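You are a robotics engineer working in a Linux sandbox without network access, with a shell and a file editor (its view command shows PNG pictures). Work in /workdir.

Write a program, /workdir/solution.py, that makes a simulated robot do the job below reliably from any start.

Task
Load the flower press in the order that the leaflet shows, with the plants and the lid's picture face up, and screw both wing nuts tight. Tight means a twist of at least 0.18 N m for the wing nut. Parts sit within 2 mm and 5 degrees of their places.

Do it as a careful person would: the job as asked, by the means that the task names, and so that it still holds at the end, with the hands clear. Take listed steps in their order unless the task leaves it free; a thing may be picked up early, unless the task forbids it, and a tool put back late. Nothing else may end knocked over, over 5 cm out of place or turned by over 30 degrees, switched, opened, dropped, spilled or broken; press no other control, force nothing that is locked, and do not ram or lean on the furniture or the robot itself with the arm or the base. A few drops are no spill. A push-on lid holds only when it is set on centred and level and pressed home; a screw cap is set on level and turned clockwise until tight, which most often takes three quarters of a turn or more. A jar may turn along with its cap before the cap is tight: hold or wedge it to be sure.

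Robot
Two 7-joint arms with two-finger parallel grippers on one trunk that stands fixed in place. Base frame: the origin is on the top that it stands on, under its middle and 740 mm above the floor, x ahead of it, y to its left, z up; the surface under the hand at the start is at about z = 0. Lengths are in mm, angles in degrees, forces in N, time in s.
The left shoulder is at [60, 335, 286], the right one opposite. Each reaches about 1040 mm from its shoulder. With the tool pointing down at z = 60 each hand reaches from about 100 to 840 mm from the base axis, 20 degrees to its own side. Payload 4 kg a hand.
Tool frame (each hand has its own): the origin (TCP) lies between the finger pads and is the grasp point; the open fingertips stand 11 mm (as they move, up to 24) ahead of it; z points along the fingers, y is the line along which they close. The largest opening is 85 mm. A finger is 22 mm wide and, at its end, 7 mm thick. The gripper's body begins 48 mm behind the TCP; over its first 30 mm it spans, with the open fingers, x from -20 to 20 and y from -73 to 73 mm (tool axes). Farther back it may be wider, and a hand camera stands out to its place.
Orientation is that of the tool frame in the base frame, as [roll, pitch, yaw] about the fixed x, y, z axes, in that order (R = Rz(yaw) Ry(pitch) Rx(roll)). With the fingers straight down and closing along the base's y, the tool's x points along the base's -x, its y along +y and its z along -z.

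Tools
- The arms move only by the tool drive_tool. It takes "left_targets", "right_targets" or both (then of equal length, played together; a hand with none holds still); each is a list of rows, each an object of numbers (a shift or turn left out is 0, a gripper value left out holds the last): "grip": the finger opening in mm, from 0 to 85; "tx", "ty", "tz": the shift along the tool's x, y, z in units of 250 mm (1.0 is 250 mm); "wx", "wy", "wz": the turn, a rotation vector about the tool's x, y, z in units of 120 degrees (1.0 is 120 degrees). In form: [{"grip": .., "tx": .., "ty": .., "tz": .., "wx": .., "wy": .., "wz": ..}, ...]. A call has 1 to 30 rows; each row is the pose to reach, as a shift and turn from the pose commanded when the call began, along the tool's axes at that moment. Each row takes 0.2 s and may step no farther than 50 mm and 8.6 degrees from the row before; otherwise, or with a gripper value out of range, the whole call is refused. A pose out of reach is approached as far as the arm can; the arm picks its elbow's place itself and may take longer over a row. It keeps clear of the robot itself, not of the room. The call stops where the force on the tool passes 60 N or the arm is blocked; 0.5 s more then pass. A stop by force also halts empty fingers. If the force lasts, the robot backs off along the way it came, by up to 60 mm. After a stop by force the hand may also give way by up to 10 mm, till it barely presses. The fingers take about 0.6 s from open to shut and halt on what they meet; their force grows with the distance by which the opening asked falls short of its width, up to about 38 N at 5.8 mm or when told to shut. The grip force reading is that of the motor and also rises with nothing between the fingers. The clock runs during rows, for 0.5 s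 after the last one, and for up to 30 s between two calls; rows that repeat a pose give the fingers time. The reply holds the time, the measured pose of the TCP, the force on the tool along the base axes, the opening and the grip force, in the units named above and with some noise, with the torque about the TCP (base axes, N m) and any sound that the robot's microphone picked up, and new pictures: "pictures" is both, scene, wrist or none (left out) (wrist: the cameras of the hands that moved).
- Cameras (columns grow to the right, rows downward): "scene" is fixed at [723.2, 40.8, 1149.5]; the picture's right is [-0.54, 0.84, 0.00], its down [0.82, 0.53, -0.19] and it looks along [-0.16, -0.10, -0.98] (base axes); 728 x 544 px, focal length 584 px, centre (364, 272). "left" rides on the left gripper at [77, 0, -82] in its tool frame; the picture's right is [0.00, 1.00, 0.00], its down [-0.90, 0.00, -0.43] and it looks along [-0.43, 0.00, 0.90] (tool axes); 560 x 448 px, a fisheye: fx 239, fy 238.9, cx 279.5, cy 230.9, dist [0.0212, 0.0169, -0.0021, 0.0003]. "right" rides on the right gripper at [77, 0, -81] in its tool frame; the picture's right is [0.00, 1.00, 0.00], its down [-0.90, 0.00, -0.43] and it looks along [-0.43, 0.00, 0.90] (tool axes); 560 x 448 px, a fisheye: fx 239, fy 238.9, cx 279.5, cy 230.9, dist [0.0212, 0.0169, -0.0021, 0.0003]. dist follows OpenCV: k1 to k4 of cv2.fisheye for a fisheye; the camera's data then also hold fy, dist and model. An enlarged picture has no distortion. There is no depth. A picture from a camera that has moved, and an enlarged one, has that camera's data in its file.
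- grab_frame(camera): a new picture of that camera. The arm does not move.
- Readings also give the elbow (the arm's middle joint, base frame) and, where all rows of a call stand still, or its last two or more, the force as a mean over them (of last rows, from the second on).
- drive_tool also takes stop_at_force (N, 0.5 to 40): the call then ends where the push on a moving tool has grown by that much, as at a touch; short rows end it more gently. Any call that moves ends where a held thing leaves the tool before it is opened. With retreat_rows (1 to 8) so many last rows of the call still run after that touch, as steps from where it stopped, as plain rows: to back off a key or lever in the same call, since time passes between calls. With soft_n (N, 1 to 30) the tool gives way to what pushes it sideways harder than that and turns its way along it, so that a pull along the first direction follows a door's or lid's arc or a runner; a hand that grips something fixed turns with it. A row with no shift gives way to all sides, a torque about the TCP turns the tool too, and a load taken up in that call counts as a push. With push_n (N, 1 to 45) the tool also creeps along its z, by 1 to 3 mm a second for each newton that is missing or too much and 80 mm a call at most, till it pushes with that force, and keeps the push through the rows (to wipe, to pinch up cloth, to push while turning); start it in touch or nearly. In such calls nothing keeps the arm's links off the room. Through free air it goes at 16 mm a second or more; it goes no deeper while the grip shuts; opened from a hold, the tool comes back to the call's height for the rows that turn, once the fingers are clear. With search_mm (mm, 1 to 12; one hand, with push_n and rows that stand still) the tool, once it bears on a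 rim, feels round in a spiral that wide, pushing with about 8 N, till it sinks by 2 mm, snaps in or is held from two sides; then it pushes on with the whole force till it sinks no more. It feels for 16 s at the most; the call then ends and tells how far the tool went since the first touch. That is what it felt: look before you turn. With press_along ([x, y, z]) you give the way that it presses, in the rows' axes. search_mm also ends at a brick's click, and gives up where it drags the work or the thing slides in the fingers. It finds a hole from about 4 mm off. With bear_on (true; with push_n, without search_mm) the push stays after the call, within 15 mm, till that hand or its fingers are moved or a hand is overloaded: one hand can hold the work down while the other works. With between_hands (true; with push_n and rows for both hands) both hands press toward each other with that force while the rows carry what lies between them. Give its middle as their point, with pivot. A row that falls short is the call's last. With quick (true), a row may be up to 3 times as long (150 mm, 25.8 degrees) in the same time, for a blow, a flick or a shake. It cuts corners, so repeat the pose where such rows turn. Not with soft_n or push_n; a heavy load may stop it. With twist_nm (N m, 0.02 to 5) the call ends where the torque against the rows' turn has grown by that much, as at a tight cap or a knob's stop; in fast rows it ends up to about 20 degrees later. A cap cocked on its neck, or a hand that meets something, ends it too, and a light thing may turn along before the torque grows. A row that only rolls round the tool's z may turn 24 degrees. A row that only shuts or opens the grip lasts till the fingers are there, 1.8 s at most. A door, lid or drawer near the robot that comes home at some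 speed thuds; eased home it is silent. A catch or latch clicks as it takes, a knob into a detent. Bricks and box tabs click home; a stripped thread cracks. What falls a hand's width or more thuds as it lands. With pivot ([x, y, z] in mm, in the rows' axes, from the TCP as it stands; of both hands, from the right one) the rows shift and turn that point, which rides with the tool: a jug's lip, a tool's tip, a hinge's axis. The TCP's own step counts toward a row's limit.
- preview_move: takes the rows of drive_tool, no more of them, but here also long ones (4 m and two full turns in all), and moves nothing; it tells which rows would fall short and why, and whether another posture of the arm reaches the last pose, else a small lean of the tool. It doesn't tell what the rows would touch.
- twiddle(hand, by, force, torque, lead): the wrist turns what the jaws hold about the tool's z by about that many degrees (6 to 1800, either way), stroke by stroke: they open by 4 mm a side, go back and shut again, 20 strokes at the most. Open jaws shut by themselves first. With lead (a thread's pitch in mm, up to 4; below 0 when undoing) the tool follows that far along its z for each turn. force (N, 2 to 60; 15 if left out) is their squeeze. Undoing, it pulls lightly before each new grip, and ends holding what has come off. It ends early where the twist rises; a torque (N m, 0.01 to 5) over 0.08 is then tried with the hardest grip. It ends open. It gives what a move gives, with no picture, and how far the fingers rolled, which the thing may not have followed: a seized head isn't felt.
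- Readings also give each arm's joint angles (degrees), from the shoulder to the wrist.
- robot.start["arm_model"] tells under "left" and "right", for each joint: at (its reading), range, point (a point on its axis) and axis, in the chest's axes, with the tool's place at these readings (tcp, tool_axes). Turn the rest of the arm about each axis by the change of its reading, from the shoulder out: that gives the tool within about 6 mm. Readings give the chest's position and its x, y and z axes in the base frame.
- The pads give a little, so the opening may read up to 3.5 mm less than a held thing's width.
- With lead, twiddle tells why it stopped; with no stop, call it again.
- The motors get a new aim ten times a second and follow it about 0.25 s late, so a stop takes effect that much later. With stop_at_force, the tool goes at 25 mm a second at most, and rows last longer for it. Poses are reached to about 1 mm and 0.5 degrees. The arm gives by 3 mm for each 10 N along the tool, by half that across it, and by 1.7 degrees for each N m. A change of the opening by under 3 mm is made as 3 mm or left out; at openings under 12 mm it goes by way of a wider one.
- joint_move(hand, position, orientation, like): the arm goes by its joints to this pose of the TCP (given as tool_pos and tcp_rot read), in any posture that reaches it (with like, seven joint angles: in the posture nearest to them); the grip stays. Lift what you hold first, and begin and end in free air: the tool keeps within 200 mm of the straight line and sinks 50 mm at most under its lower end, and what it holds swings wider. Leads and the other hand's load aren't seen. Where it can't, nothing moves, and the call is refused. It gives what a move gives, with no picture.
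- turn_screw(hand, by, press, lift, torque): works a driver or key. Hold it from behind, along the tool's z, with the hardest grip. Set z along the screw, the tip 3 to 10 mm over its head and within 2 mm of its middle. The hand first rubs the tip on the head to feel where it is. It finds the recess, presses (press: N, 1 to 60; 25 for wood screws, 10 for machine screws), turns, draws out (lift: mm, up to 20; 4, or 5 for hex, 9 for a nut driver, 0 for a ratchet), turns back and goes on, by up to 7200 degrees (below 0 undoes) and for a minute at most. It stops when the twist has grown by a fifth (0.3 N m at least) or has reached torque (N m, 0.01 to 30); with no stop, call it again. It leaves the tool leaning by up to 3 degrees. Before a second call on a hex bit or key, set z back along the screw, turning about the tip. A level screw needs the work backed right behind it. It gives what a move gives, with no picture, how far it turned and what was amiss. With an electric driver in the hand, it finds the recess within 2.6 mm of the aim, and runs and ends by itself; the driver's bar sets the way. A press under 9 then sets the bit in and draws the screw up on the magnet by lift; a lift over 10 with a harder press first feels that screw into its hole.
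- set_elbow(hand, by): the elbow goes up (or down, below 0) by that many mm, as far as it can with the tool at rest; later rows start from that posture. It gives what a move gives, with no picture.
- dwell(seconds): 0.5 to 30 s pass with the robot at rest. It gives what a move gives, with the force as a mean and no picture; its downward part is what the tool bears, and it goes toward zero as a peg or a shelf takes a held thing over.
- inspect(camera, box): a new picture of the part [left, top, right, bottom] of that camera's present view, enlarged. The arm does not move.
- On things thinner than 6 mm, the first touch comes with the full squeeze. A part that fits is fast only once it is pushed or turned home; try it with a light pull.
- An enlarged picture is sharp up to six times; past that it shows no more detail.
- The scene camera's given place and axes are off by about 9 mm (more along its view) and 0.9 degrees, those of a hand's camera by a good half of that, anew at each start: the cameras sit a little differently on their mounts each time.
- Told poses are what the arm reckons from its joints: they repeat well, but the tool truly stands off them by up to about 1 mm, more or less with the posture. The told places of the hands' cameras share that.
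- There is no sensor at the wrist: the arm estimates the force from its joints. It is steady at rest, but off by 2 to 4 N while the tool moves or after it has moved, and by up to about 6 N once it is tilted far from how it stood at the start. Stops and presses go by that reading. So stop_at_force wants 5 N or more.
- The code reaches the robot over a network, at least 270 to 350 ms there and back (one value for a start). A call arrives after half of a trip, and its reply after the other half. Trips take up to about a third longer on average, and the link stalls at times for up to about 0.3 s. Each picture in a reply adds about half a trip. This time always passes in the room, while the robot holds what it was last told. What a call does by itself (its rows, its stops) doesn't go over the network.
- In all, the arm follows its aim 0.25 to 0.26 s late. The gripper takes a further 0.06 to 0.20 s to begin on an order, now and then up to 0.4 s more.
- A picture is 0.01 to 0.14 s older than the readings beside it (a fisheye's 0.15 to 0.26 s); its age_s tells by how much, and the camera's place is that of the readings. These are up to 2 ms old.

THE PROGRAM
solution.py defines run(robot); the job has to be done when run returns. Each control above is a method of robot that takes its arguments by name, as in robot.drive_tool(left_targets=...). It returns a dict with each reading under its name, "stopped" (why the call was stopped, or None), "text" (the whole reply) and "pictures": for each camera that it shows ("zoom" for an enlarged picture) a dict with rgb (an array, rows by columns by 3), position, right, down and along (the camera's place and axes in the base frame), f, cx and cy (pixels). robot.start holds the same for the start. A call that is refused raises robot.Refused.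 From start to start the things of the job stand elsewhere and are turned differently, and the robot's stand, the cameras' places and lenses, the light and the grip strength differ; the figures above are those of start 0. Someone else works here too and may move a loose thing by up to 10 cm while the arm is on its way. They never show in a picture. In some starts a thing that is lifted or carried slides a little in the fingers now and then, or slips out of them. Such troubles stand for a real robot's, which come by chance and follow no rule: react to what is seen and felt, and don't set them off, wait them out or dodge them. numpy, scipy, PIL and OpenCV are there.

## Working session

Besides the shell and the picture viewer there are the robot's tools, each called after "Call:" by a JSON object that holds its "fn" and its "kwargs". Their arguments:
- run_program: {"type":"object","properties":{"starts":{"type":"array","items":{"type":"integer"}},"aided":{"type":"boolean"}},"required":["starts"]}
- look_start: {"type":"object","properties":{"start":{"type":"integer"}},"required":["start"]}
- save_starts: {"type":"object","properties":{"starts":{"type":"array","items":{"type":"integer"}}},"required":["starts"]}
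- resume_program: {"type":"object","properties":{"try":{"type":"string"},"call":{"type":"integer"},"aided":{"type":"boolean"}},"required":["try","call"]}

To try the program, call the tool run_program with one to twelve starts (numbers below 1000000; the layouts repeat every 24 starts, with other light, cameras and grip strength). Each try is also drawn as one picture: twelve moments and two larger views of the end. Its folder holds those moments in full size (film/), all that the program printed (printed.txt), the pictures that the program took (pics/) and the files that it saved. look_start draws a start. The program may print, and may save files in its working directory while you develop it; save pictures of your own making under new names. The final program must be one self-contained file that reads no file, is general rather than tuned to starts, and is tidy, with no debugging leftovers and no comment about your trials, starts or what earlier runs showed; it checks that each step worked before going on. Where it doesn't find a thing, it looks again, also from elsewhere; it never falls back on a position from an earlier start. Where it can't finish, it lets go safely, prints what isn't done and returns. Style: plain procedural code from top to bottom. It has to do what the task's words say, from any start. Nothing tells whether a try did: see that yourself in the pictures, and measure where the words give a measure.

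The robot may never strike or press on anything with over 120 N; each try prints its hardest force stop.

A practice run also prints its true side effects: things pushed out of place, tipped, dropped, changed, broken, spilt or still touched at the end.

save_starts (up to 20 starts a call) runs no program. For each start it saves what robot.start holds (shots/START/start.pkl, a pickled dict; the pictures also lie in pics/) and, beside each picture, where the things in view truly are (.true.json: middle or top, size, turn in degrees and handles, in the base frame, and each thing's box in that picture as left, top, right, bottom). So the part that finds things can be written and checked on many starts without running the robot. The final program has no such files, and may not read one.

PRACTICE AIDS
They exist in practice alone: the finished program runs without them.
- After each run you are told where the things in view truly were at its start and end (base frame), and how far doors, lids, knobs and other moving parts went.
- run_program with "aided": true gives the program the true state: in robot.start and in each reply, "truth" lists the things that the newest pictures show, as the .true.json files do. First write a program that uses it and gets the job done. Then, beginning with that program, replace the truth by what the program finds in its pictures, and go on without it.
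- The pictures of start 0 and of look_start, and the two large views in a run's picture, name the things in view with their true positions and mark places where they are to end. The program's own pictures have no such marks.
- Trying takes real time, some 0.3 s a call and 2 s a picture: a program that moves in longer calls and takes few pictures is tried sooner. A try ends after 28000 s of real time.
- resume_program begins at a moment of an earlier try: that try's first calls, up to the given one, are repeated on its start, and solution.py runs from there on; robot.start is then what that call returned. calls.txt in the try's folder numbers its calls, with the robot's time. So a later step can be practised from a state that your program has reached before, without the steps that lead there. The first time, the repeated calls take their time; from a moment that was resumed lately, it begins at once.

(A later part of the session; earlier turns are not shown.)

```bash
cd /workdir && cat parts/10_head* parts/20_geom* parts/30_motion* parts/40_cam*
```

```text
"""Load a flower press in the leaflet's order and screw both wing nuts tight.

Lengths are in mm and angles in degrees. A pose is a pair (position, rotation matrix).
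"""
from itertools import product

import cv2
import numpy as np
from scipy import ndimage
from scipy.optimize import least_squares
from scipy.spatial.transform import Rotation

# The parts of the kit.
ORDER = ["card", "daisy", "blotter", "card", "fern", "blotter", "card", "lid"]
PLATE = (196.0, 54.0)
THICK = {"card": 4.0, "daisy": 3.0, "fern": 3.0, "blotter": 3.0, "lid": 12.0, "base": 10.0}
BASE = (204.0, 62.0)
BASE_TOP, LID_TOP = 14.0, 50.0
BOLT_X, BOLT_TOP = 82.0, 60.0
BOARD_TOP, BLOCK_TOP = 9.0, 18.0
WASHER_R, WASHER_H = 10.0, 3.0
HUB_R, HUB_H = 6.4, 8.9
MIDDLE = {"washer": 1.5, "nut": 9.0}
WING = [(6.4, 1.8), (8.8, 2.0), (16.1, 10.3), (16.9, 15.9), (13.9, 18.7), (9.7, 17.8), (5.6, 9.4)]
WING_Y, WING_SPAN, WINGS_CLEAR = 1.65, 33.8, 45.0
PITCH, NUT_SEAT = 1.0, 52.0

# Twists in N m: a turn ends at the first, and the nut counts as tight over the second (the task asks for 0.18).
STOP_TWIST, TIGHT = 0.42, 0.32

# The hands.
HANDS = ("left", "right")
SIDE = {"left": 1.0, "right": -1.0}
OTHER = {"left": "right", "right": "left"}
WRIST_BACK = 310.0
VIEW_SLIP = 0.25
FREE_X = 420.0
X, Y, Z = np.eye(3)

# What the program knows while it runs.
state = {}


# ---------------------------------------------------------------- geometry

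def turn(vector):
    return Rotation.from_rotvec(vector, degrees=True).as_matrix()


def turn_of(matrix):
    return Rotation.from_matrix(matrix).as_rotvec(degrees=True)


def unit(vector):
    return vector / (np.linalg.norm(vector, axis=-1, keepdims=True) + 1e-12)


def wrap(angle, period=360.0):
    return (angle + period / 2) % period - period / 2


def heading(vector):
    return float(np.degrees(np.arctan2(vector[1], vector[0])))


def lean(vector):
    """The angle between a direction and straight up."""
    return float(np.degrees(np.arccos(np.clip(unit(vector)[2], -1, 1))))


def at_height(point, z):
    return np.array([point[0], point[1], z], float)


def flat_gap(a, b):
    return float(np.hypot(a[0] - b[0], a[1] - b[1]))


def down(yaw):
    """The tool pointing down, with its camera on the side that yaw points to."""
    return turn(yaw * Z) @ turn(180 * X)


def place(pose, points):
    return np.asarray(points) @ pose[1].T + pose[0]


def local(pose, points):
    return (np.asarray(points) - pose[0]) @ pose[1]


def compose(a, b):
    return place(a, b[0]), a[1] @ b[1]


def invert(pose):
    return -pose[0] @ pose[1], pose[1].T


def nudge(pose, step):
    """The pose shifted along and turned about the base axes, by six numbers."""
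    return pose[0] + step[:3], turn(step[3:6]) @ pose[1]


# ---------------------------------------------------------------- moving

def note(reply):
    """Keep the readings of a reply."""
    for hand in HANDS:
        if hand + "_tool_pos" in reply:
            state["pose"][hand] = (np.array(reply[hand + "_tool_pos"], float), Rotation.from_euler(
                "xyz", reply[hand + "_tcp_rot"], degrees=True).as_matrix())
            state["width"][hand] = reply[hand + "_gripper_width"]
            state["moment"][hand] = np.array(reply[hand + "_moment"], float)
            state["joints"][hand] = np.array(reply[hand + "_joint angles"], float)
    return reply


def pose_gap(a, b):
    return float(np.linalg.norm(a[0] - b[0])), float(np.linalg.norm(turn_of(a[1].T @ b[1])))


def row_to(start, pose):
    shift, spin = local(start, pose[0]) / 250, turn_of(start[1].T @ pose[1]) / 120
    return dict(zip(("tx", "ty", "tz", "wx", "wy", "wz"), map(float, (*shift, *spin))))


def between(a, b, step):
    """Evenly spaced poses from a to b, none farther from the last than a row may go."""
    spin = turn_of(a[1].T @ b[1])
    count = int(max(1, np.ceil(np.linalg.norm(b[0] - a[0]) / step), np.ceil(np.linalg.norm(spin) / 8.0)))
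    return [(a[0] + (b[0] - a[0]) * k / count, a[1] @ turn(spin * k / count)) for k in range(1, count + 1)]


def move(hand, *poses, grip=None, step=40.0, **options):
    """Drive through the poses in straight lines. Tells whether the last one was reached."""
    path = [state["aim"][hand]]
    for pose in poses:
        if max(pose_gap(path[-1], pose)) > 0.01:
            path += between(path[-1], pose, step)
    path = path[1:] + path[-1:]
    while path:
        start, count = state["aim"][hand], 1
        while count < min(len(path), 30) and pose_gap(start, path[count])[1] < 100:
            count += 1
        part, path = path[:count], path[count:]
        rows = [row_to(start, pose) for pose in part]
        if grip is not None:
            rows = [dict(row, grip=float(grip)) for row in rows]
        reply = note(state["robot"].drive_tool(**{hand + "_targets": rows}, **options))
        shift, spin = pose_gap(state["pose"][hand], part[-1])
        if reply["stopped"] or shift > 9 or spin > 4:
            state["aim"][hand] = state["pose"][hand]
            return False
        state["aim"][hand] = part[-1]
    return True


def settle(hand, pose, tolerance=0.5, tries=4):
    """Go to a pose and correct what the readings show to be left over."""
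    reached = move(hand, pose)
    for _ in range(tries):
        now, aim = state["pose"][hand], state["aim"][hand]
        shift, spin = pose_gap(now, pose)
        if not reached or (shift < tolerance and spin < 0.6 * tolerance):
            break
        better = nudge(aim, 0.7 * np.r_[pose[0] - now[0], turn_of(pose[1] @ now[1].T)])
        reached = move(hand, better)
    return reached


def set_grip(hand, opening):
    note(state["robot"].drive_tool(**{hand + "_targets": [{"grip": float(opening)}] * 2}))
    return state["width"][hand]


def tip_reach(opening):
    """How far the fingertips stand ahead of the TCP at an opening."""
    return np.sqrt(57.15 ** 2 - (opening / 2 - 5.5) ** 2) - 32.6


def raised(pose, by):
    return pose[0] + by * Z, pose[1]


def facing(hand, yaw):
    """The tool pointing down; the arms mirror each other, so yaw counts from ahead toward the other arm."""
    return down(-SIDE[hand] * yaw)


def yaw_of(hand, axes):
    """The tool's turn about the vertical, counted so that the wrist never has to wind past its stop."""
    swing = np.cross(axes[:, 2], -Z)
    upright = turn(unit(swing) * lean(-axes[:, 2])) @ axes
    return wrap(-SIDE[hand] * heading(upright[:, 0]) - 2) + 2


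def wrist_span(hand, pose):
    """How far the wrist would be from the shoulder."""
    return float(np.linalg.norm(place(pose, -WRIST_BACK * Z) - [60, 335 * SIDE[hand], 286]))


def travel(hand, pose, height=100.0, **options):
    """Go to a pose by way of a safe height, keeping wide of the leaflet and the shoulder."""
    start = state["aim"][hand]
    first = (at_height(start[0], max(start[0][2], height)), start[1])
    last = (at_height(pose[0], max(pose[0][2], height)), pose[1])
    way = [first]
    if flat_gap(first[0], last[0]) > 150 and first[0][0] < FREE_X:
        way.append((np.array([FREE_X, *first[0][1:]]), first[1]))
    entry = (np.array([FREE_X, *last[0][1:]]), last[1])
    ending = [entry, last] if flat_gap(first[0], last[0]) > 150 and last[0][0] < FREE_X else [last]
    wound = state["joints"][hand][6]
    yaws = wound + wrap(yaw_of(hand, first[1]) - wound), yaw_of(hand, last[1])
    count = int(abs(yaws[1] - yaws[0]) / 120) + 2
    for position, yaw in list(zip(np.linspace(way[-1][0], ending[0][0], count), np.linspace(*yaws, count)))[1:-1]:
        way.append((position, facing(hand, yaw)))
    return move(hand, *way, *ending, pose, **options)


def park(hand):
    pose = (np.array([440, 450 * SIDE[hand], 230.0]), facing(hand, 110))
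    if pose_gap(state["aim"][hand], pose)[0] > 5:
        travel(hand, pose, 130)


# ---------------------------------------------------------------- pictures

def make_view(picture, hand):
    axes = np.column_stack([picture["right"], picture["down"], picture["along"]])
    return {"hand": hand, "rgb": np.asarray(picture["rgb"], np.float32),
            "told": (np.array(picture["position"], float), Rotation.from_matrix(axes).as_matrix()),
            "f": np.array([picture["f"], picture.get("fy", picture["f"])]),
            "c": np.array([picture["cx"], picture["cy"]]), "dist": picture.get("dist")}


def camera_pose(view, mount=None):
    """Where the camera was, with the error of its mount taken out."""
    mount = state["mount"][view["hand"]] if mount is None else mount
    return compose(view["told"], (mount[:3], turn(mount[3:])))


def project(view, points, mount=None):
    q = local(camera_pose(view, mount), points)
    if view["dist"] is None:
        return q[..., :2] / np.maximum(q[..., 2:], 1e-3) * view["f"] + view["c"]
    radius = np.hypot(q[..., 0], q[..., 1]) + 1e-9
    angle = np.arctan2(radius, q[..., 2])
    bent = angle * np.polyval([*view["dist"][::-1], 1.0], angle ** 2)
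    return q[..., :2] * (bent / radius)[..., None] * view["f"] + view["c"]


def sample(image, pixels):
    pixels = np.clip(pixels, -10, 4000).astype(np.float32)
    return cv2.remap(image, pixels[..., 0], pixels[..., 1], cv2.INTER_LINEAR)


def in_picture(view, pixels, margin=2.0):
    height, width = view["rgb"].shape[:2]
    inside = ((pixels[..., 0] > margin) & (pixels[..., 0] < width - 1 - margin)
              & (pixels[..., 1] > margin) & (pixels[..., 1] < height - 1 - margin))
    if view["dist"] is not None:
        inside &= np.linalg.norm(pixels - view["c"], axis=-1) < 0.485 * width - margin
    return inside


def plane_view(view, pose, size, scale):
    """The picture laid on the x-y plane of a pose; rows run along x and columns along y."""
    x = (np.arange(int(size[0] * scale) + 1)) / scale - size[0] / 2
    y = (np.arange(int(size[1] * scale) + 1)) / scale - size[1] / 2
    grid = np.stack(np.broadcast_arrays(x[:, None], y[None, :], 0.0), axis=-1)
    points = place(pose, grid)
    pixels = project(view, points)
    return sample(view["rgb"], pixels), in_picture(view, pixels), points


def is_mat(rgb):
    """The green of the cutting mat."""
    red, green, blue = rgb[..., 0], rgb[..., 1], rgb[..., 2]
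    return (green > 1.1 * red + 4) & (green * green > 1.38 * red * blue)
```

```bash
cd /workdir && cat parts/45_look* parts/50_plates* parts/60_calib* parts/65_press*
```

```text
def look(hand):
    view = make_view(state["robot"].grab_frame(camera=hand)["pictures"][hand], hand)
    return dict(view, width=state["width"].get(hand))


def lens_now(hand):
    """A view without a picture of where the hand's camera is now."""
    return dict(state["lens"][hand], told=compose(state["pose"][hand], state["seat"][hand]))


def zoom(hand, point, radius):
    """An enlarged picture of the given radius round a point."""
    lens = lens_now(hand)
    half = max(radius * lens["f"][0] / np.linalg.norm(point - camera_pose(lens)[0]), 20)
    size = np.array(lens["rgb"].shape[1::-1])
    half = min(half, size[1] / 2 - 1)
    middle = np.clip(project(lens, point), half, size - half)
    box = [int(round(value)) for value in (*(middle - half), *(middle + half))]
    view = make_view(state["robot"].inspect(camera=hand, box=box)["pictures"]["zoom"], hand)
    return dict(view, width=state["width"][hand])


def tool_pose(view):
    return compose(view["told"], invert(state["seat"][view["hand"]]))


def behind_gripper(view, points):
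    """Which points the hand's own fingers and body hide from its camera."""
    hidden = np.zeros(points.shape[:-1], bool)
    if view.get("width") is None:
        return hidden
    tool = tool_pose(view)
    eye, points = local(tool, camera_pose(view)[0]), local(tool, points)
    half, tip = view["width"] / 2, tip_reach(view["width"])
    for plane in (20, 13, 6, 0, -6, -13, -20):
        share = (plane - eye[0]) / np.minimum(points[..., 0] - eye[0], -1e-6)
        y = np.abs(eye[1] + share * (points[..., 1] - eye[1]))
        z = eye[2] + share * (points[..., 2] - eye[2])
        inner = 8 + (half - 8) * (z + 50) / (tip + 14)
        solid = (z < tip - 34) & (y < half + 36) & ((y > inner) | (z < -50))
        if abs(plane) < 15:
            solid |= (z < tip + 2) & (y > half - 1.5) & (y < half + 15)
        hidden |= solid & (share < 1)
    return hidden


def find_edges(view, points, tangents, reach, darker=0.5):
    """The strongest edge across each point of an anticlockwise outline; one with a dark inside counts by darker."""
    pixels = project(view, points)
    along = unit(project(view, points + 0.1 * tangents) - pixels)
    across = np.column_stack([-along[:, 1], along[:, 0]])
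    scale = view["f"][0] / np.linalg.norm(points - camera_pose(view)[0], axis=1)
    span = np.maximum(reach * scale, 2.0)
    offsets = np.linspace(-1, 1, 41) * span[:, None]
    line = pixels[:, None] + offsets[..., None] * across[:, None]
    change = sum(sample(view["rgb"], line + (shift * along - 0.9 * across)[:, None])
                 - sample(view["rgb"], line + (shift * along + 0.9 * across)[:, None]) for shift in (-1.5, 0, 1.5)) / 3
    strength = np.linalg.norm(change, axis=2) * np.where(change.sum(axis=2) > 0, 1.0, darker)
    rows, best = np.arange(len(points)), np.argmax(strength[:, 1:-1], axis=1) + 1
    before, peak, after = strength[rows, best - 1], strength[rows, best], strength[rows, best + 1]
    offset = offsets[rows, best] + span / 40 * np.clip((before - after) / np.minimum(before - 2 * peak + after, -1e-6), -1, 1)
    visible = in_picture(view, pixels, span + 3) & ~behind_gripper(view, points)
    good = visible & (peak > 8) & (peak >= before) & (peak >= after)
    return pixels + offset[:, None] * across, across, scale, visible, good


def plate_outline(kind, eye):
    """Points and tangents of a plate's silhouette as seen from eye; the origin is the middle of its top."""
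    size = BASE if kind == "base" else PLATE
    points, tangents = [], []
    for outward, half, length, gap in ((X, size[0], size[1], 1.5), (Y, size[1], size[0], 3.0)):
        for normal in (outward, -outward):
            tangent = np.cross(Z, normal)
            runs = np.arange(9 - length / 2, length / 2 - 8.9, gap)
            depth = THICK[kind] if eye @ normal > half / 2 else 0.0
            points.append(normal * half / 2 + runs[:, None] * tangent - depth * Z)
            tangents.append(np.tile(tangent, (len(runs), 1)))
    return np.vstack(points), np.vstack(tangents)


def outline_edges(view, pose, kind, reach):
    points, tangents = plate_outline(kind, local(pose, camera_pose(view)[0]))
    pixels, across, scale, visible, good = find_edges(view, place(pose, points), tangents @ pose[1].T, reach)
    sides = np.argmax(tangents @ np.array([X, Y, -X, -Y]).T, axis=1)
    return {"view": view, "points": points[good], "pixels": pixels[good], "across": across[good],
            "scale": scale[good], "sides": sides[good], "visible": np.bincount(sides[visible], minlength=4)}


def misfit(edges, pose, swell, mount=None):
    """Pixel distances of found edges from the model; bright things look larger by swell."""
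    model = project(edges["view"], place(pose, edges["points"]), mount)
    return ((model - edges["pixels"]) * edges["across"]).sum(axis=1) + swell


def fit_plate(views, pose, kind, reaches=(6, 3, 1.5, 0.8), tilt=5.0, height=10.0):
    """Fit a plate's outline to pictures. Gives its pose and the share of the outline that was found."""
    spread = np.array([30, 30, height, tilt, tilt, 20, 0.15])
    step = np.zeros(7)
    for reach in reaches:
        found = [outline_edges(view, nudge(pose, step), kind, reach) for view in views]
        if sum(len(edges["points"]) for edges in found) < 25:
            return pose, 0.0

        def residuals(x):
            errors = np.concatenate([misfit(edges, nudge(pose, x), x[6]) for edges in found])
            return np.r_[np.arcsinh(errors / 0.5), x / spread]

        step = least_squares(residuals, step, loss="soft_l1", x_scale=np.minimum(spread, 1), max_nfev=25).x
    pose = nudge(pose, step)
    close = sum(np.bincount(edges["sides"], np.abs(misfit(edges, pose, step[6])) < np.maximum(0.8, 0.3 * edges["scale"]), 4)
                for edges in found)
    visible = sum(edges["visible"] for edges in found)
    worst = np.min(close / np.maximum(visible, 1), where=visible > 8, initial=1.0)
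    return pose, 0.65 * close.sum() / max(visible.sum(), 1) + 0.35 * worst


def edge_maps(view, blur):
    """For eight directions, how clearly each pixel lies on an edge across that direction (0 to 1)."""
    image = cv2.GaussianBlur(view["rgb"], (0, 0), blur)
    dx, dy = (cv2.Sobel(image, cv2.CV_32F, *order) * (blur / 3.2) for order in ((1, 0), (0, 1)))
    xx, xy, yy = (dx * dx).sum(axis=2), (dx * dy).sum(axis=2), (dy * dy).sum(axis=2)
    size = np.sqrt(xx + yy)
    direction = 0.5 * np.arctan2(2 * xy, xx - yy)
    clear = size / (size + 14)
    return np.array([clear * np.cos(direction - k * np.pi / 8) ** 8 for k in range(8)], np.float32)


def shift_scores(view, maps, points, tangents, reach):
    """How well a model's edges fit the picture for each shift of up to reach pixels."""
    pixels = project(view, points)
    along = project(view, points + 0.1 * tangents) - pixels
    bins = np.round(np.arctan2(along[:, 0], -along[:, 1]) * 8 / np.pi).astype(int) % 8
    usable = in_picture(view, pixels, reach + 1)
    total = np.zeros((2 * reach + 1, 2 * reach + 1), np.float32)
    for k, (column, row) in zip(bins[usable], np.round(pixels[usable]).astype(int)):
        total += maps[k, row - reach:row + reach + 1, column - reach:column + reach + 1]
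    return total / len(points)


def on_plane(view, pixel, z):
    """The point at height z that a pixel of an enlarged picture shows."""
    eye, axes = camera_pose(view)
    ray = axes @ np.append((pixel - view["c"]) / view["f"], 1.0)
    return eye + ray * (z - eye[2]) / ray[2]


def ring(centre, radius, count):
    angles = np.arange(count) * 2 * np.pi / count
    outward = np.column_stack([np.cos(angles), np.sin(angles), np.zeros(count)])
    return centre + radius * outward, np.cross(Z, outward)


def best_shift(view, points, tangents, centre, reach):
    """Slide a level model over an enlarged picture. Gives where its centre fits best, and how well."""
    scale = view["f"][0] / np.linalg.norm(centre - camera_pose(view)[0])
    span = int(reach * scale)
    scores = shift_scores(view, edge_maps(view, max(0.12 * scale, 1.0)), points, tangents, span)
    scores = cv2.GaussianBlur(scores, (0, 0), 0.06 * scale)
    row, column = np.unravel_index(np.argmax(scores), scores.shape)
    return on_plane(view, project(view, centre) + [column - span, row - span], centre[2]), float(scores.max())


# ---------------------------------------------------------------- finding the plates

def outline_scores(image, seen, size):
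    """For each pixel of a 2 mm grid: how well a bright upright rectangle of that size fits there."""
    length, width = int(round(size[0] / 4)), int(round(size[1] / 4))
    sides = []
    for axis, half, span in ((0, length, 2 * width - 5), (1, width, 2 * length - 7)):
        step = np.roll(image, -1, axis) - np.roll(image, 1, axis)
        known = np.roll(seen, -2, axis) & np.roll(seen, 2, axis)
        window = (span, 1) if axis == 0 else (1, span)
        slack = np.ones((3, 1) if axis == 0 else (1, 3), np.uint8)
        for sign in (1, -1):
            edge = np.where(known, np.clip(-sign * step / 0.2, 0, 1), 0.3).astype(np.float32)
            edge = cv2.dilate(cv2.blur(edge, window), slack)
            sides.append(np.roll(edge, -sign * half, axis))
    sides = np.array(sides)
    return 0.6 * sides.mean(axis=0) + 0.4 * sides.min(axis=0)


def rectangles(view, centre, reach, z, size):
    """Poses at which rectangles of that size seem to lie near a place, the best first."""
    side = 2 * reach + size[0] + 20
    rgb, seen, points = plane_view(view, (at_height(centre, z), np.eye(3)), (side, side), 0.5)
    mat = cv2.blur(is_mat(rgb).astype(np.float32), (2, 2))
    bright = np.log(np.maximum(rgb[..., 0], rgb[..., 2]) + 20) - 0.4 * mat
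    stack = np.dstack([bright, seen, mat]).astype(np.float32)
    middle = (len(stack) - 1) / 2
    found = []
    for yaw in np.arange(0, 180, 2.0):
        warp = cv2.getRotationMatrix2D((middle, middle), -yaw, 1)
        turned = cv2.warpAffine(stack, warp, stack.shape[:2])
        score = outline_scores(turned[..., 0], turned[..., 1] > 0.9, size)
        inner = cv2.blur(turned[..., 1:], (int(size[1] / 2) - 4, int(size[0] / 2) - 4))
        score = cv2.blur(score, (3, 3)) * (inner[..., 0] > 0.8) * (inner[..., 1] < 0.55)
        for row, column in zip(*np.nonzero((score > 0.5) & (score == cv2.dilate(score, np.ones((9, 9)))))):
            offset = turn(yaw * Z) @ [2 * (row - middle), 2 * (column - middle), 0]
            if np.hypot(*offset[:2]) < reach:
                found.append((score[row, column], at_height(centre, z) + offset, yaw))
    poses = []
    for score, position, yaw in sorted(found, key=lambda item: -item[0]):
        if all(flat_gap(position, other[0]) > 35 for other in poses):
            poses.append((position, turn(yaw * Z), score))
    return poses


def kind_in(view, pose):
    """Which plate an enlarged picture of its middle shows, told by its print against its own ground; or None."""
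    rgb, seen, points = plane_view(view, pose, (70, 42), 2.0)
    seen &= ~behind_gripper(view, points)
    if seen.mean() < 0.3:
        return None
    colours = rgb[seen] + 5
    red, green, blue = colours.T
    if np.mean(green * green < 0.85 * red * blue) > 0.25:
        return "daisy"
    ground = np.median(colours[blue >= np.percentile(blue, 60)], axis=0)
    red, green, blue = (colours / ground).T
    if np.mean((green > 1.12 * red) & (green > 1.12 * blue)) > 0.08:
        return "fern"
    if np.mean((red > 1.05 * green) & (green < 0.8)) > 0.15:
        return "lid" if ground[2] < ground[0] else None
    if np.percentile(green, 10) < 0.6 or np.mean(is_mat(colours)) > 0.5:
        return None
    return "blotter" if ground[2] > 0.84 * ground[0] else "card"


def has_hole(view, pose):
    """Whether a hole shows where a plate has the one that is nearer to the camera."""
    end = np.sign(local(pose, camera_pose(view)[0])[0])
    rgb, seen, points = plane_view(view, (place(pose, end * BOLT_X * X), pose[1]), (16, 24), 1.0)
    red = cv2.blur(rgb[..., 0], (3, 3))
    hidden = not seen.all() or behind_gripper(view, points).any()
    return hidden or red[3:-3, 7:-7].min() < 0.85 * np.median(red)


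def part_of_press(kind, pose):
    """Whether something that looks like a loose plate is the top of the stack."""
    if flat_gap(pose[0], state["press"][0]) > 15:
        return False
    return kind == state["stack"][-1] if state["stack"] else lean(pose[1][:, 2]) < 5 and pose[0][2] < 30


def overlap(a, b):
    x, y, _ = local(a, b[0])
    return abs(x) < 120 and abs(y) < 15 and abs(a[1][:, 0] @ b[1][:, 0]) > 0.95


def plates_in(views, centre, reach, heights=(20, 5)):
    """The poses of the plates that the pictures show near a place, the nearest first."""
    guesses = [guess for z in heights for view in views for guess in rectangles(view, centre, reach, z, PLATE)]
    found = []
    for position, axes, _ in guesses:
        if all(flat_gap(position, pose[0]) > 6 for support, pose in found if support > 0.9):
            pose, support = fit_plate(views, (position, axes), "card", (8, 5, 3, 1.5))
            holed = flat_gap(pose[0], state["press"][0]) < 100 or any(has_hole(view, pose) for view in views)
            if support > 0.7 and holed and lean(pose[1][:, 2]) < 28 and -8 < pose[0][2] < 75:
                found.append((support, pose))
    poses = []
    for _, pose in sorted(found, key=lambda item: -item[0]):
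        if not any(overlap(other, pose) for other in poses):
            poses.append(pose)
    return sorted(poses, key=lambda pose: flat_gap(pose[0], centre))


def remember(kind, pose):
    state["plates"] = [plate for plate in state["plates"] if flat_gap(plate["pose"][0], pose[0]) > 25]
    if kind is not None and not part_of_press(kind, pose):
        state["plates"].append({"kind": kind, "pose": pose})


def survey_plates(hand, x, y, heights=(20, 5)):
    """Look down from two places at a height and list the loose plates that both pictures agree on."""
    park(OTHER[hand])
    views = []
    for aside in (35, -35):
        travel(hand, (np.array([max(x, 370), y + aside, 215.0]), facing(hand, 175)), 130, grip=85)
        views.append(look(hand))
    keep("survey", views)
    for pose in plates_in(views, np.array([x, y, 0.0]), 260, heights):
        if all(flat_gap(plate["pose"][0], pose[0]) > 15 for plate in state["plates"]):
            close = zoom(hand, pose[0], 40)
            kind = kind_in(close, pose)
            keep("kind", close, pose, kind)
            say("plate", kind, pose[0], heading(pose[1][:, 0]), lean(pose[1][:, 2]))
            remember(kind, pose)

# ---------------------------------------------------------------- calibrating

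def solve_mount(views, poses):
    """The error of the camera's mount that makes several pictures of the bare base agree."""
    found = [outline_edges(view, pose, "base", 1.0) for view, pose in zip(views, poses)]
    middle = at_height(np.mean([pose[0] for pose in poses], axis=0), BASE_TOP)

    def base_at(x):
        return middle + [x[6], x[7], 0], turn((heading(poses[0][1][:, 0]) + x[8]) * Z)

    def residuals(x):
        return np.concatenate([misfit(edges, base_at(x), x[9], x[:6]) for edges in found] + [x[9:] / 0.5])

    result = least_squares(residuals, np.zeros(10), loss="soft_l1", f_scale=0.3)
    worst = max(np.median(np.abs(misfit(edges, base_at(result.x), result.x[9], result.x[:6]))) for edges in found)
    return result.x[:6], base_at(result.x), worst


def base_in(view, centre, reach):
    """The bare base in one picture, or None."""
    best, least = None, np.inf
    guesses = [guess for z in (0, -7, 7) for guess in rectangles(view, centre, reach, centre[2] + z, BASE)]
    for position, axes, _ in guesses:
        pose, support = fit_plate([view], (position, axes), "base", (10, 6, 3, 1.5), tilt=1.0)
        rim, _, _ = plane_view(view, pose, (BASE[0] + 16, BASE[1] + 30), 0.5)
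        alone = np.mean(is_mat(rim[:, [0, -1]]))
        doubt = 1 - support + 1 - alone + abs(pose[0][2] - centre[2]) / 60
        if support > 0.7 and alone > 0.5 and doubt < least:
            best, least = pose, doubt
    return best if best is None or best[1][1, 0] > 0 else (best[0], best[1] @ turn(180 * Z))


def find_base(hand):
    for x, y in ((500, 0), (500, 120), (500, -120), (600, 0)):
        travel(hand, (np.array([x, y, 200.0]), down(180)), 130, grip=85)
        base = base_in(look(hand), np.array([x - 20, y, BASE_TOP]), 200)
        if base is not None:
            return base
    return None


def refine_height(hand):
    """Take the last error out of the camera's height: a bolt tip has to stay put when it is seen from all sides."""
    axes, guess = facing(hand, 90), bolt_tip(-SIDE[hand] * np.sign(state["press"][1][1, 0]))
    slopes, tips = [], []
    for offset in (70 * X, 70 * axes[:, 0], -70 * X, -25 * axes[:, 0]):
        travel(hand, camera_over(hand, guess + offset, axes, 92), 92)
        tip = find_bolt(hand, guess)
        if tip is not None:
            ray = tip - camera_pose(lens_now(hand))[0]
            slopes.append(ray[:2] / ray[2])
            tips.append(tip[:2])
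    if len(tips) < 3:
        return False
    slopes, tips = slopes - np.mean(slopes, axis=0), tips - np.mean(tips, axis=0)
    rise = np.sum(slopes * tips) / np.sum(slopes * slopes)
    say("rise", rise, (tips - rise * slopes).round(2).tolist())
    state["mount"][hand][:3] += rise * -Z @ state["seat"][hand][1]
    return np.abs(tips - rise * slopes).max() < 1.0


def calibrate(hand):
    """Measure how the hand's camera sits on its mount, from several views of the bare base."""
    park(OTHER[hand])
    for _ in range(3):
        base = state.get("press") or find_base(hand)
        if base is None:
            return False
        views, poses = [], []
        for yaw, x, y, z in ((180, 30, 0, 180), (180, 30, 0, 90), (90, 0, -40, 90), (0, -30, 0, 90),
                             (90, 90, -40, 130), (90, -70, -40, 130)):
            travel(hand, (at_height(base[0], z) + [x, -SIDE[hand] * y, 0], facing(hand, yaw)), 90, grip=85)
            view = look(hand)
            keep("calib", view)
            pose = base_in(view, base[0], 60)
            if pose is not None:
                views.append(view)
                poses.append(pose)
        state.pop("press", None)
        if len(views) >= 5:
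            mount, base, worst = solve_mount(views, poses)
            say("cal", hand, len(views), mount, base[0], heading(base[1][:, 0]), worst)
            if worst < 1.2:
                state["mount"][hand], state["press"] = mount, base
                if refine_height(hand):
                    return True
    return False


# ---------------------------------------------------------------- finding the press

def bolt_tip(end):
    return at_height(place(state["press"], end * BOLT_X * X), BOLT_TOP)


def bolt_edges(tip, eye):
    """The edges that the end of a bolt shows: its flat top, its chamfer and the sides of its shank."""
    flat, flat_tangents = ring(tip, 2.0, 24)
    rim, rim_tangents = ring(tip - 1.5 * Z, 3.0, 32)
    away = unit(at_height(tip - eye, 0))
    outer = (rim - tip) @ away > -0.5
    shank = np.array([tip + side * 3 * np.cross(Z, away) - depth * Z for side in (1, -1) for depth in np.arange(2.5, 7)])
    return (np.vstack([flat, rim[outer], shank]),
            np.vstack([flat_tangents, rim_tangents[outer], np.tile(Z, (len(shank), 1))]))


def find_bolt(hand, guess):
    view = zoom(hand, guess, 14)
    tip, score = best_shift(view, *bolt_edges(guess, camera_pose(view)[0]), guess, 6)
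    keep("bolt", view, guess, tip)
    say("bolt", tip - guess, score)
    return tip if score > 0.33 else None


def camera_over(hand, point, axes, z):
    """The tool pose at height z that puts its camera straight over a point."""
    return at_height(point - axes @ camera_seat(hand), z), axes


def camera_seat(hand):
    return place(state["seat"][hand], state["mount"][hand][:3])


def stack_height():
    return BASE_TOP + sum(THICK[kind] for kind in state["stack"])


def press_in(view, centre, reach):
    """The press in one picture, by the outline of what lies on top of it, or None."""
    top = state["stack"][-1] if state["stack"] else "base"
    best, least = None, 0.9
    for position, axes, _ in rectangles(view, centre, reach, stack_height(), BASE if len(state["stack"]) < 4 else PLATE):
        pose, support = fit_plate([view], (position, axes), top, (5, 3, 1.5), tilt=0.5, height=1.0)
        rim, _, _ = plane_view(view, pose, (BASE[0] + 16, BASE[1] + 70), 0.5)
        doubt = 1 - support + 1 - np.mean(is_mat(rim[:, [0, -1]]))
        doubt += any(flat_gap(plate["pose"][0], pose[0]) < 10 for plate in state["plates"])
        say("  press?", pose[0], support, doubt)
        if doubt < least:
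            best, least = pose, doubt
    if best is None:
        return None
    yaw = heading(state["press"][1][:, 0])
    return at_height(best[0], BASE_TOP), turn((yaw + wrap(heading(best[1][:, 0]) - yaw, 180)) * Z)


def search_press(hand, axes, attempt):
    """Look for the press from higher up, past whatever the hand holds."""
    press = state["press"]
    side = (1, -1)[attempt % 2] * np.sign(press[1][0, 1])
    target = place(press, [40 * np.sign(axes[:, 0] @ press[1][:, 0]), 130 * side, 0])
    target[0] = max(target[0], 370)
    travel(hand, camera_over(hand, target, axes, 190 + 20 * attempt), 110)
    view = look(hand)
    keep("search", view)
    state["press"] = press_in(view, press[0], 160) or press


def measure_press(hand, axes, z, aside):
    """Find both bolt tips closely, with the tool turned so and the camera that far to their side."""
    for attempt in range(4):
        press = state["press"]
        toward = np.sign(axes[:, 0] @ press[1][:, 0])
        beside = aside * press[1][:, 1] * np.sign(press[1][0, 1]) * (1, -1)[attempt // 2]
        tips = {}
        for end in (-toward, toward):
            travel(hand, camera_over(hand, bolt_tip(end) + beside, axes, z), z, step=30)
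            tips[end] = find_bolt(hand, bolt_tip(end))
            if tips[end] is None:
                break
        else:
            say("spacing", np.linalg.norm(tips[1] - tips[-1]))
            if abs(np.linalg.norm(tips[1] - tips[-1]) - 2 * BOLT_X) < 1.6:
                state["press"] = (at_height((tips[1] + tips[-1]) / 2, BASE_TOP), turn(heading(tips[1] - tips[-1]) * Z))
                return True
        search_press(hand, axes, attempt)
    return False
```

```bash
cd /workdir && cat parts/70_stack*
```

```text
# ---------------------------------------------------------------- stacking the plates

def hand_for(position):
    return "left" if position[1] > state["press"][0][1] else "right"


def fingertip_corners(opening):
    """The corners of both fingertips in the tool's frame."""
    return np.array([[x, side * (opening / 2 + y), tip_reach(opening)]
                     for side in (1, -1) for x in (-11, 11) for y in (0, 7)])


def side_gaps(plate, along):
    """The free room beside each long edge of a plate, where a finger would go down at that place."""
    gaps = np.array([40.0, 40.0])
    others = [other["pose"] for other in state["plates"]]
    others.append((at_height(state["press"][0], stack_height()), state["press"][1]))
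    grid = np.array([[x, y, 0] for x in np.linspace(-98, 98, 99) for y in np.linspace(-27, 27, 10)])
    for other in [other for other in others if flat_gap(other[0], plate[0]) > 30]:
        x, y, z = local(plate, place(other, grid)).T
        near = (np.abs(x - along) < 15) & (z > -9)
        for k, side in enumerate((1, -1)):
            gaps[k] = min(gaps[k], np.min(side * y[near & (side * y > 0)] - PLATE[1] / 2, initial=40))
    return gaps


def on_block(plate, kind):
    return abs(plate[0][2] - THICK[kind] - BLOCK_TOP) < 4 and flat_gap(plate[0], state["press"][0]) > 100


def plate_grasps(hand, plate, kind):
    """Ways to take a plate across its width, the best first, each with the room that it leaves the fingers."""
    depth = THICK[kind] + (3.0 if on_block(plate, kind) else -1.5 if kind == "lid" else -1.0)
    options = []
    for flip in (0, 180):
        axes = plate[1] @ turn(flip * Z) @ turn(180 * X)
        for along in (-8, 0, -16, 10, -24, 20, -32, 30):
            offset = along * (1 if flip == 0 else -1)
            room = side_gaps(plate, offset).min()
            for pitch in (0, 6, 12, 18, 24):
                tilted = axes @ turn(-pitch * Y)
                lowest = (fingertip_corners(PLATE[1]) @ tilted.T @ plate[1][:, 2]).min()
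                grasp = (place(plate, [offset, 0, -depth - lowest]), tilted)
                yaw = yaw_of(hand, tilted)
                if wrist_span(hand, grasp) > 256 and -115 < yaw < 170:
                    cost = abs(along + 8) / 12 + pitch / 6 + abs(yaw - 60) / 120 + 3 * max(0, 14 - room)
                    options.append((cost, grasp, room))
    return [option[1:] for option in sorted(options, key=lambda option: option[0])]


def backed_off(pose, by):
    return pose[0] - by * pose[1][:, 2], pose[1]


def close_look(hand, plate):
    """Hover over a plate and measure it afresh. Gives its pose, or None if it isn't there."""
    kind, pose = plate["kind"], plate["pose"]
    for _ in range(3):
        grasps = plate_grasps(hand, pose, kind)
        remember(None, pose)
        if not grasps:
            return None
        travel(hand, raised(grasps[0][0], 60), 110, grip=66)
        view = look(hand)
        keep("hover", view, pose)
        found = None
        for seen in plates_in([view], pose[0], 130, sorted({round(pose[0][2] / 7) * 7, 21, 7})):
            if found is None:
                close = zoom(hand, seen[0], 40)
                what = kind_in(close, seen)
                keep("kind", close, seen, what)
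                found = seen if what == kind and not part_of_press(what, seen) else None
            for other in state["plates"]:
                if flat_gap(other["pose"][0], seen[0]) < 12:
                    other["pose"] = seen
        if found is None:
            return None
        found, support = fit_plate([view], found, kind, (2, 1))
        say("close", kind, found[0], heading(found[1][:, 0]), lean(found[1][:, 2]), support)
        steady = flat_gap(found[0], pose[0]) < 10 and abs(found[1][:, 0] @ pose[1][:, 0]) > 0.99
        pose = found
        remember(kind, pose)
        if steady:
            return pose
    return None


def make_room(hand, pose, grasp):
    """Slide a plate away from a neighbour that leaves no room for a finger, with the shut fingertips."""
    gaps = side_gaps(pose, 0)
    away = pose[1][:, 1] * np.sign(gaps[0] - gaps[1])
    distance = np.clip(13.5 - gaps.min(), 3, min(8, abs(gaps[0] - gaps[1]) / 2 + 1))
    touch = (pose[0] - distance / 2 * away + tip_reach(0) * Z, facing(hand, yaw_of(hand, grasp[1])))
    move(hand, raised(touch, 30), raised(touch, 4), grip=0, step=10)
    move(hand, raised(touch, -4), step=1, stop_at_force=5)
    start = raised(state["aim"][hand], -1.5)
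    move(hand, start, (start[0] + distance * away, start[1]), step=1.5)
    move(hand, raised(state["aim"][hand], 50), step=10)


def holds(hand, width, margin=2.0):
    return abs(state["width"][hand] - width) < margin


def let_go(hand, opening, rise=45.0):
    set_grip(hand, opening)
    move(hand, raised(state["aim"][hand], 8), raised(state["aim"][hand], rise), step=20)


def reach_down(hand, distance, touch):
    """Advance along the fingers; with touch, on to the ground. Tells whether the hand got there."""
    start = state["pose"][hand]
    goal = compose(state["aim"][hand], ((distance + 5 * touch) * Z, np.eye(3)))
    arrived = move(hand, goal, step=4, stop_at_force=6)
    return arrived or local(start, state["pose"][hand][0])[2] > distance - 2


def pick_plate(hand, pose, kind, attempt):
    """Take a plate. Gives its pose in the tool's frame, or None."""
    grasps = plate_grasps(hand, pose, kind)
    if not grasps:
        return None
    grasp, room = grasps[0] if attempt < 3 else grasps[min(3 * attempt, len(grasps) - 1)]
    say("grasp", grasp[0], yaw_of(hand, grasp[1]), lean(-grasp[1][:, 2]), room)
    if room < 10.5 and attempt < 4:
        make_room(hand, pose, grasp)
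        return None
    opening = PLATE[1] + np.clip(room - 7, 4, 11)
    move(hand, backed_off(grasp, 22), grip=opening, step=20)
    settle(hand, backed_off(grasp, 16), 0.7, 2)
    arrived = reach_down(hand, 16, kind != "lid" and not on_block(pose, kind))
    view = look(hand)
    seen, support = fit_plate([view], pose, kind, (3, 1.5, 0.8))
    keep("between", view, seen)
    say("between", arrived, seen[0] - pose[0], support)
    if arrived and support > 0.55:
        held = compose(invert(state["pose"][hand]), seen)
        set_grip(hand, 0 if kind == "lid" else PLATE[1] - 4)
        if holds(hand, PLATE[1] + 0.3):
            remember(None, pose)
            state["taken from"] = state["aim"][hand]
            move(hand, raised(state["aim"][hand], 12), step=6)
            return held[0] * [1, 0, 1], held[1] if held[1][0, 0] > 0 else held[1] @ turn(180 * Z)
    let_go(hand, opening, 60)
    return None


def put_back(hand, opening):
    """Set what the hand holds down where it came from."""
    travel(hand, raised(state["taken from"], 15), 100)
    move(hand, state["taken from"], step=3, stop_at_force=6)
    let_go(hand, opening, 60)


def measure_held(hand, held, kind, closely):
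    """Where a plate sits in the fingers now, in the tool's frame, or None if it can't be made out."""
    view = look(hand)
    tool = tool_pose(view)
    best, support = fit_plate([view], compose(tool, held), kind, (5, 3, 1.5, 0.8))
    if support < 0.7:
        for pitch in (0, -5, 5, -10, 10, -17, 17):
            for shift in (0, -10, 10):
                guess = compose(tool, compose((held[0] + shift * X, turn(pitch * Y)), (np.zeros(3), held[1])))
                pose, share = fit_plate([view], guess, kind, (8, 4, 2, 0.8))
                if share > support and abs(local(tool, pose[0])[1]) < 4:
                    best, support = pose, share
    views = [view]
    if closely and support > 0.5:
        views = [zoom(hand, place(best, x * X), 38) for x in (75, -80)]
        best, support = fit_plate(views, best, kind, (1.5, 0.8, 0.5))
    held = compose(invert(tool), best)
    keep("held", [view] + views[:2 * closely], best)
    say("held", kind, held[0], turn_of(held[1] @ turn(180 * X)), support)
    return held if support > 0.5 else None


def over_press(held, top, way):
    """The tool pose that puts a held plate over the bolts, with its face at that height."""
    press = state["press"]
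    axes = press[1] if way @ press[1][:, 0] > 0 else press[1] @ turn(180 * Z)
    return compose((at_height(press[0], top), axes), invert(held))


def thread_plate(hand, held, kind):
    """Lower a held plate over both bolts and let it go on the stack."""
    width = PLATE[1] + 0.3
    way = facing(hand, 90)[:, 0] * np.sign(held[1][0, 0])
    for _ in range(5):
        carry = over_press(held, BOLT_TOP + THICK[kind] + 14, way)
        if not holds(hand, width) or not measure_press(hand, carry[1], carry[0][2], 48) or not holds(hand, width):
            return False
        held = measure_held(hand, held, kind, True)
        if held is None:
            return False
        ready = over_press(held, BOLT_TOP + THICK[kind] + 3, way)
        move(hand, raised(ready, 9), step=20)
        settle(hand, ready, 0.5)
        entered = move(hand, raised(state["aim"][hand], -11), step=2.5, stop_at_force=6)
        if not holds(hand, width):
            return False
        now = measure_held(hand, held, kind, False)
        say("entered", entered)
        if entered and now is not None:
            ends = place(compose(state["pose"][hand], now), [BOLT_X * X, -BOLT_X * X])
            say("ends", ends[:, 2] - THICK[kind])
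            if ends[:, 2].max() - THICK[kind] < BOLT_TOP - 4.5:
                lowest = min(place(state["pose"][hand], fingertip_corners(PLATE[1]))[:, 2].min() - 0.8,
                             ends[:, 2].mean() - THICK[kind])
                move(hand, raised(state["aim"][hand], stack_height() + 0.3 - lowest), step=5, stop_at_force=6)
                let_go(hand, 64, 105 - state["aim"][hand][0][2])
                return True
        held = now or held
        move(hand, raised(state["aim"][hand], 30), step=8)
    return False


def plate_seated(hand, kind):
    """Whether that plate shows on top of the stack, with both bolts standing clear."""
    top = (at_height(state["press"][0], stack_height() + THICK[kind]), state["press"][1])
    close = zoom(hand, top[0], 40)
    keep("seated", [close], top)
    say("seated", kind, kind_in(close, top))
    return kind_in(close, top) == kind and all(find_bolt(hand, bolt_tip(end)) is not None for end in (-1, 1))


def lies_in_place(pose, kind):
    press = state["press"]
    return (flat_gap(pose[0], press[0]) < 3.5 and abs(pose[1][:, 0] @ press[1][:, 0]) > 0.999
            and abs(pose[0][2] - stack_height() - THICK[kind]) < 2.5 and lean(pose[1][:, 2]) < 3)


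def loose_plate(kind, hand):
    """A loose plate of that kind, on the hand's own side if there is one; looks round if none is known."""
    stations = [(side, x, y * SIDE[side]) for x, y in ((470, 290), (330, 330), (600, 290), (520, 60))
                for side in (hand, OTHER[hand])]
    for station in [None] + stations:
        if station is not None:
            survey_plates(*station)
        plates = [plate for plate in state["plates"] if plate["kind"] == kind]
        if plates:
            return min(plates, key=lambda plate: (flat_gap(plate["pose"][0], state["press"][0]) > 110,
                                                  hand_for(plate["pose"][0]) != hand))
    return None


def add_plate(kind):
    """Put the next plate on the stack, trying again after a miss or a slip."""
    for attempt in range(8):
        plate = loose_plate(kind, state["busy"])
        if plate is None:
            return False
        hand = state["busy"] = hand_for(plate["pose"][0])
        park(OTHER[hand])
        pose = close_look(hand, plate)
        if pose is None:
            continue
        if lies_in_place(pose, kind) and plate_seated(hand, kind):
            remember(None, pose)
            return True
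        held = pick_plate(hand, pose, kind, attempt)
        if held is None:
            continue
        if thread_plate(hand, held, kind) and plate_seated(hand, kind):
            return True
        say("FAILED to thread", kind)
        if holds(hand, PLATE[1] + 0.3):
            put_back(hand, 64)
        state["plates"] = []
        survey_plates(hand, *state["pose"][hand][0][:2], (5, 20, 35, 50, 64))
    return False
```

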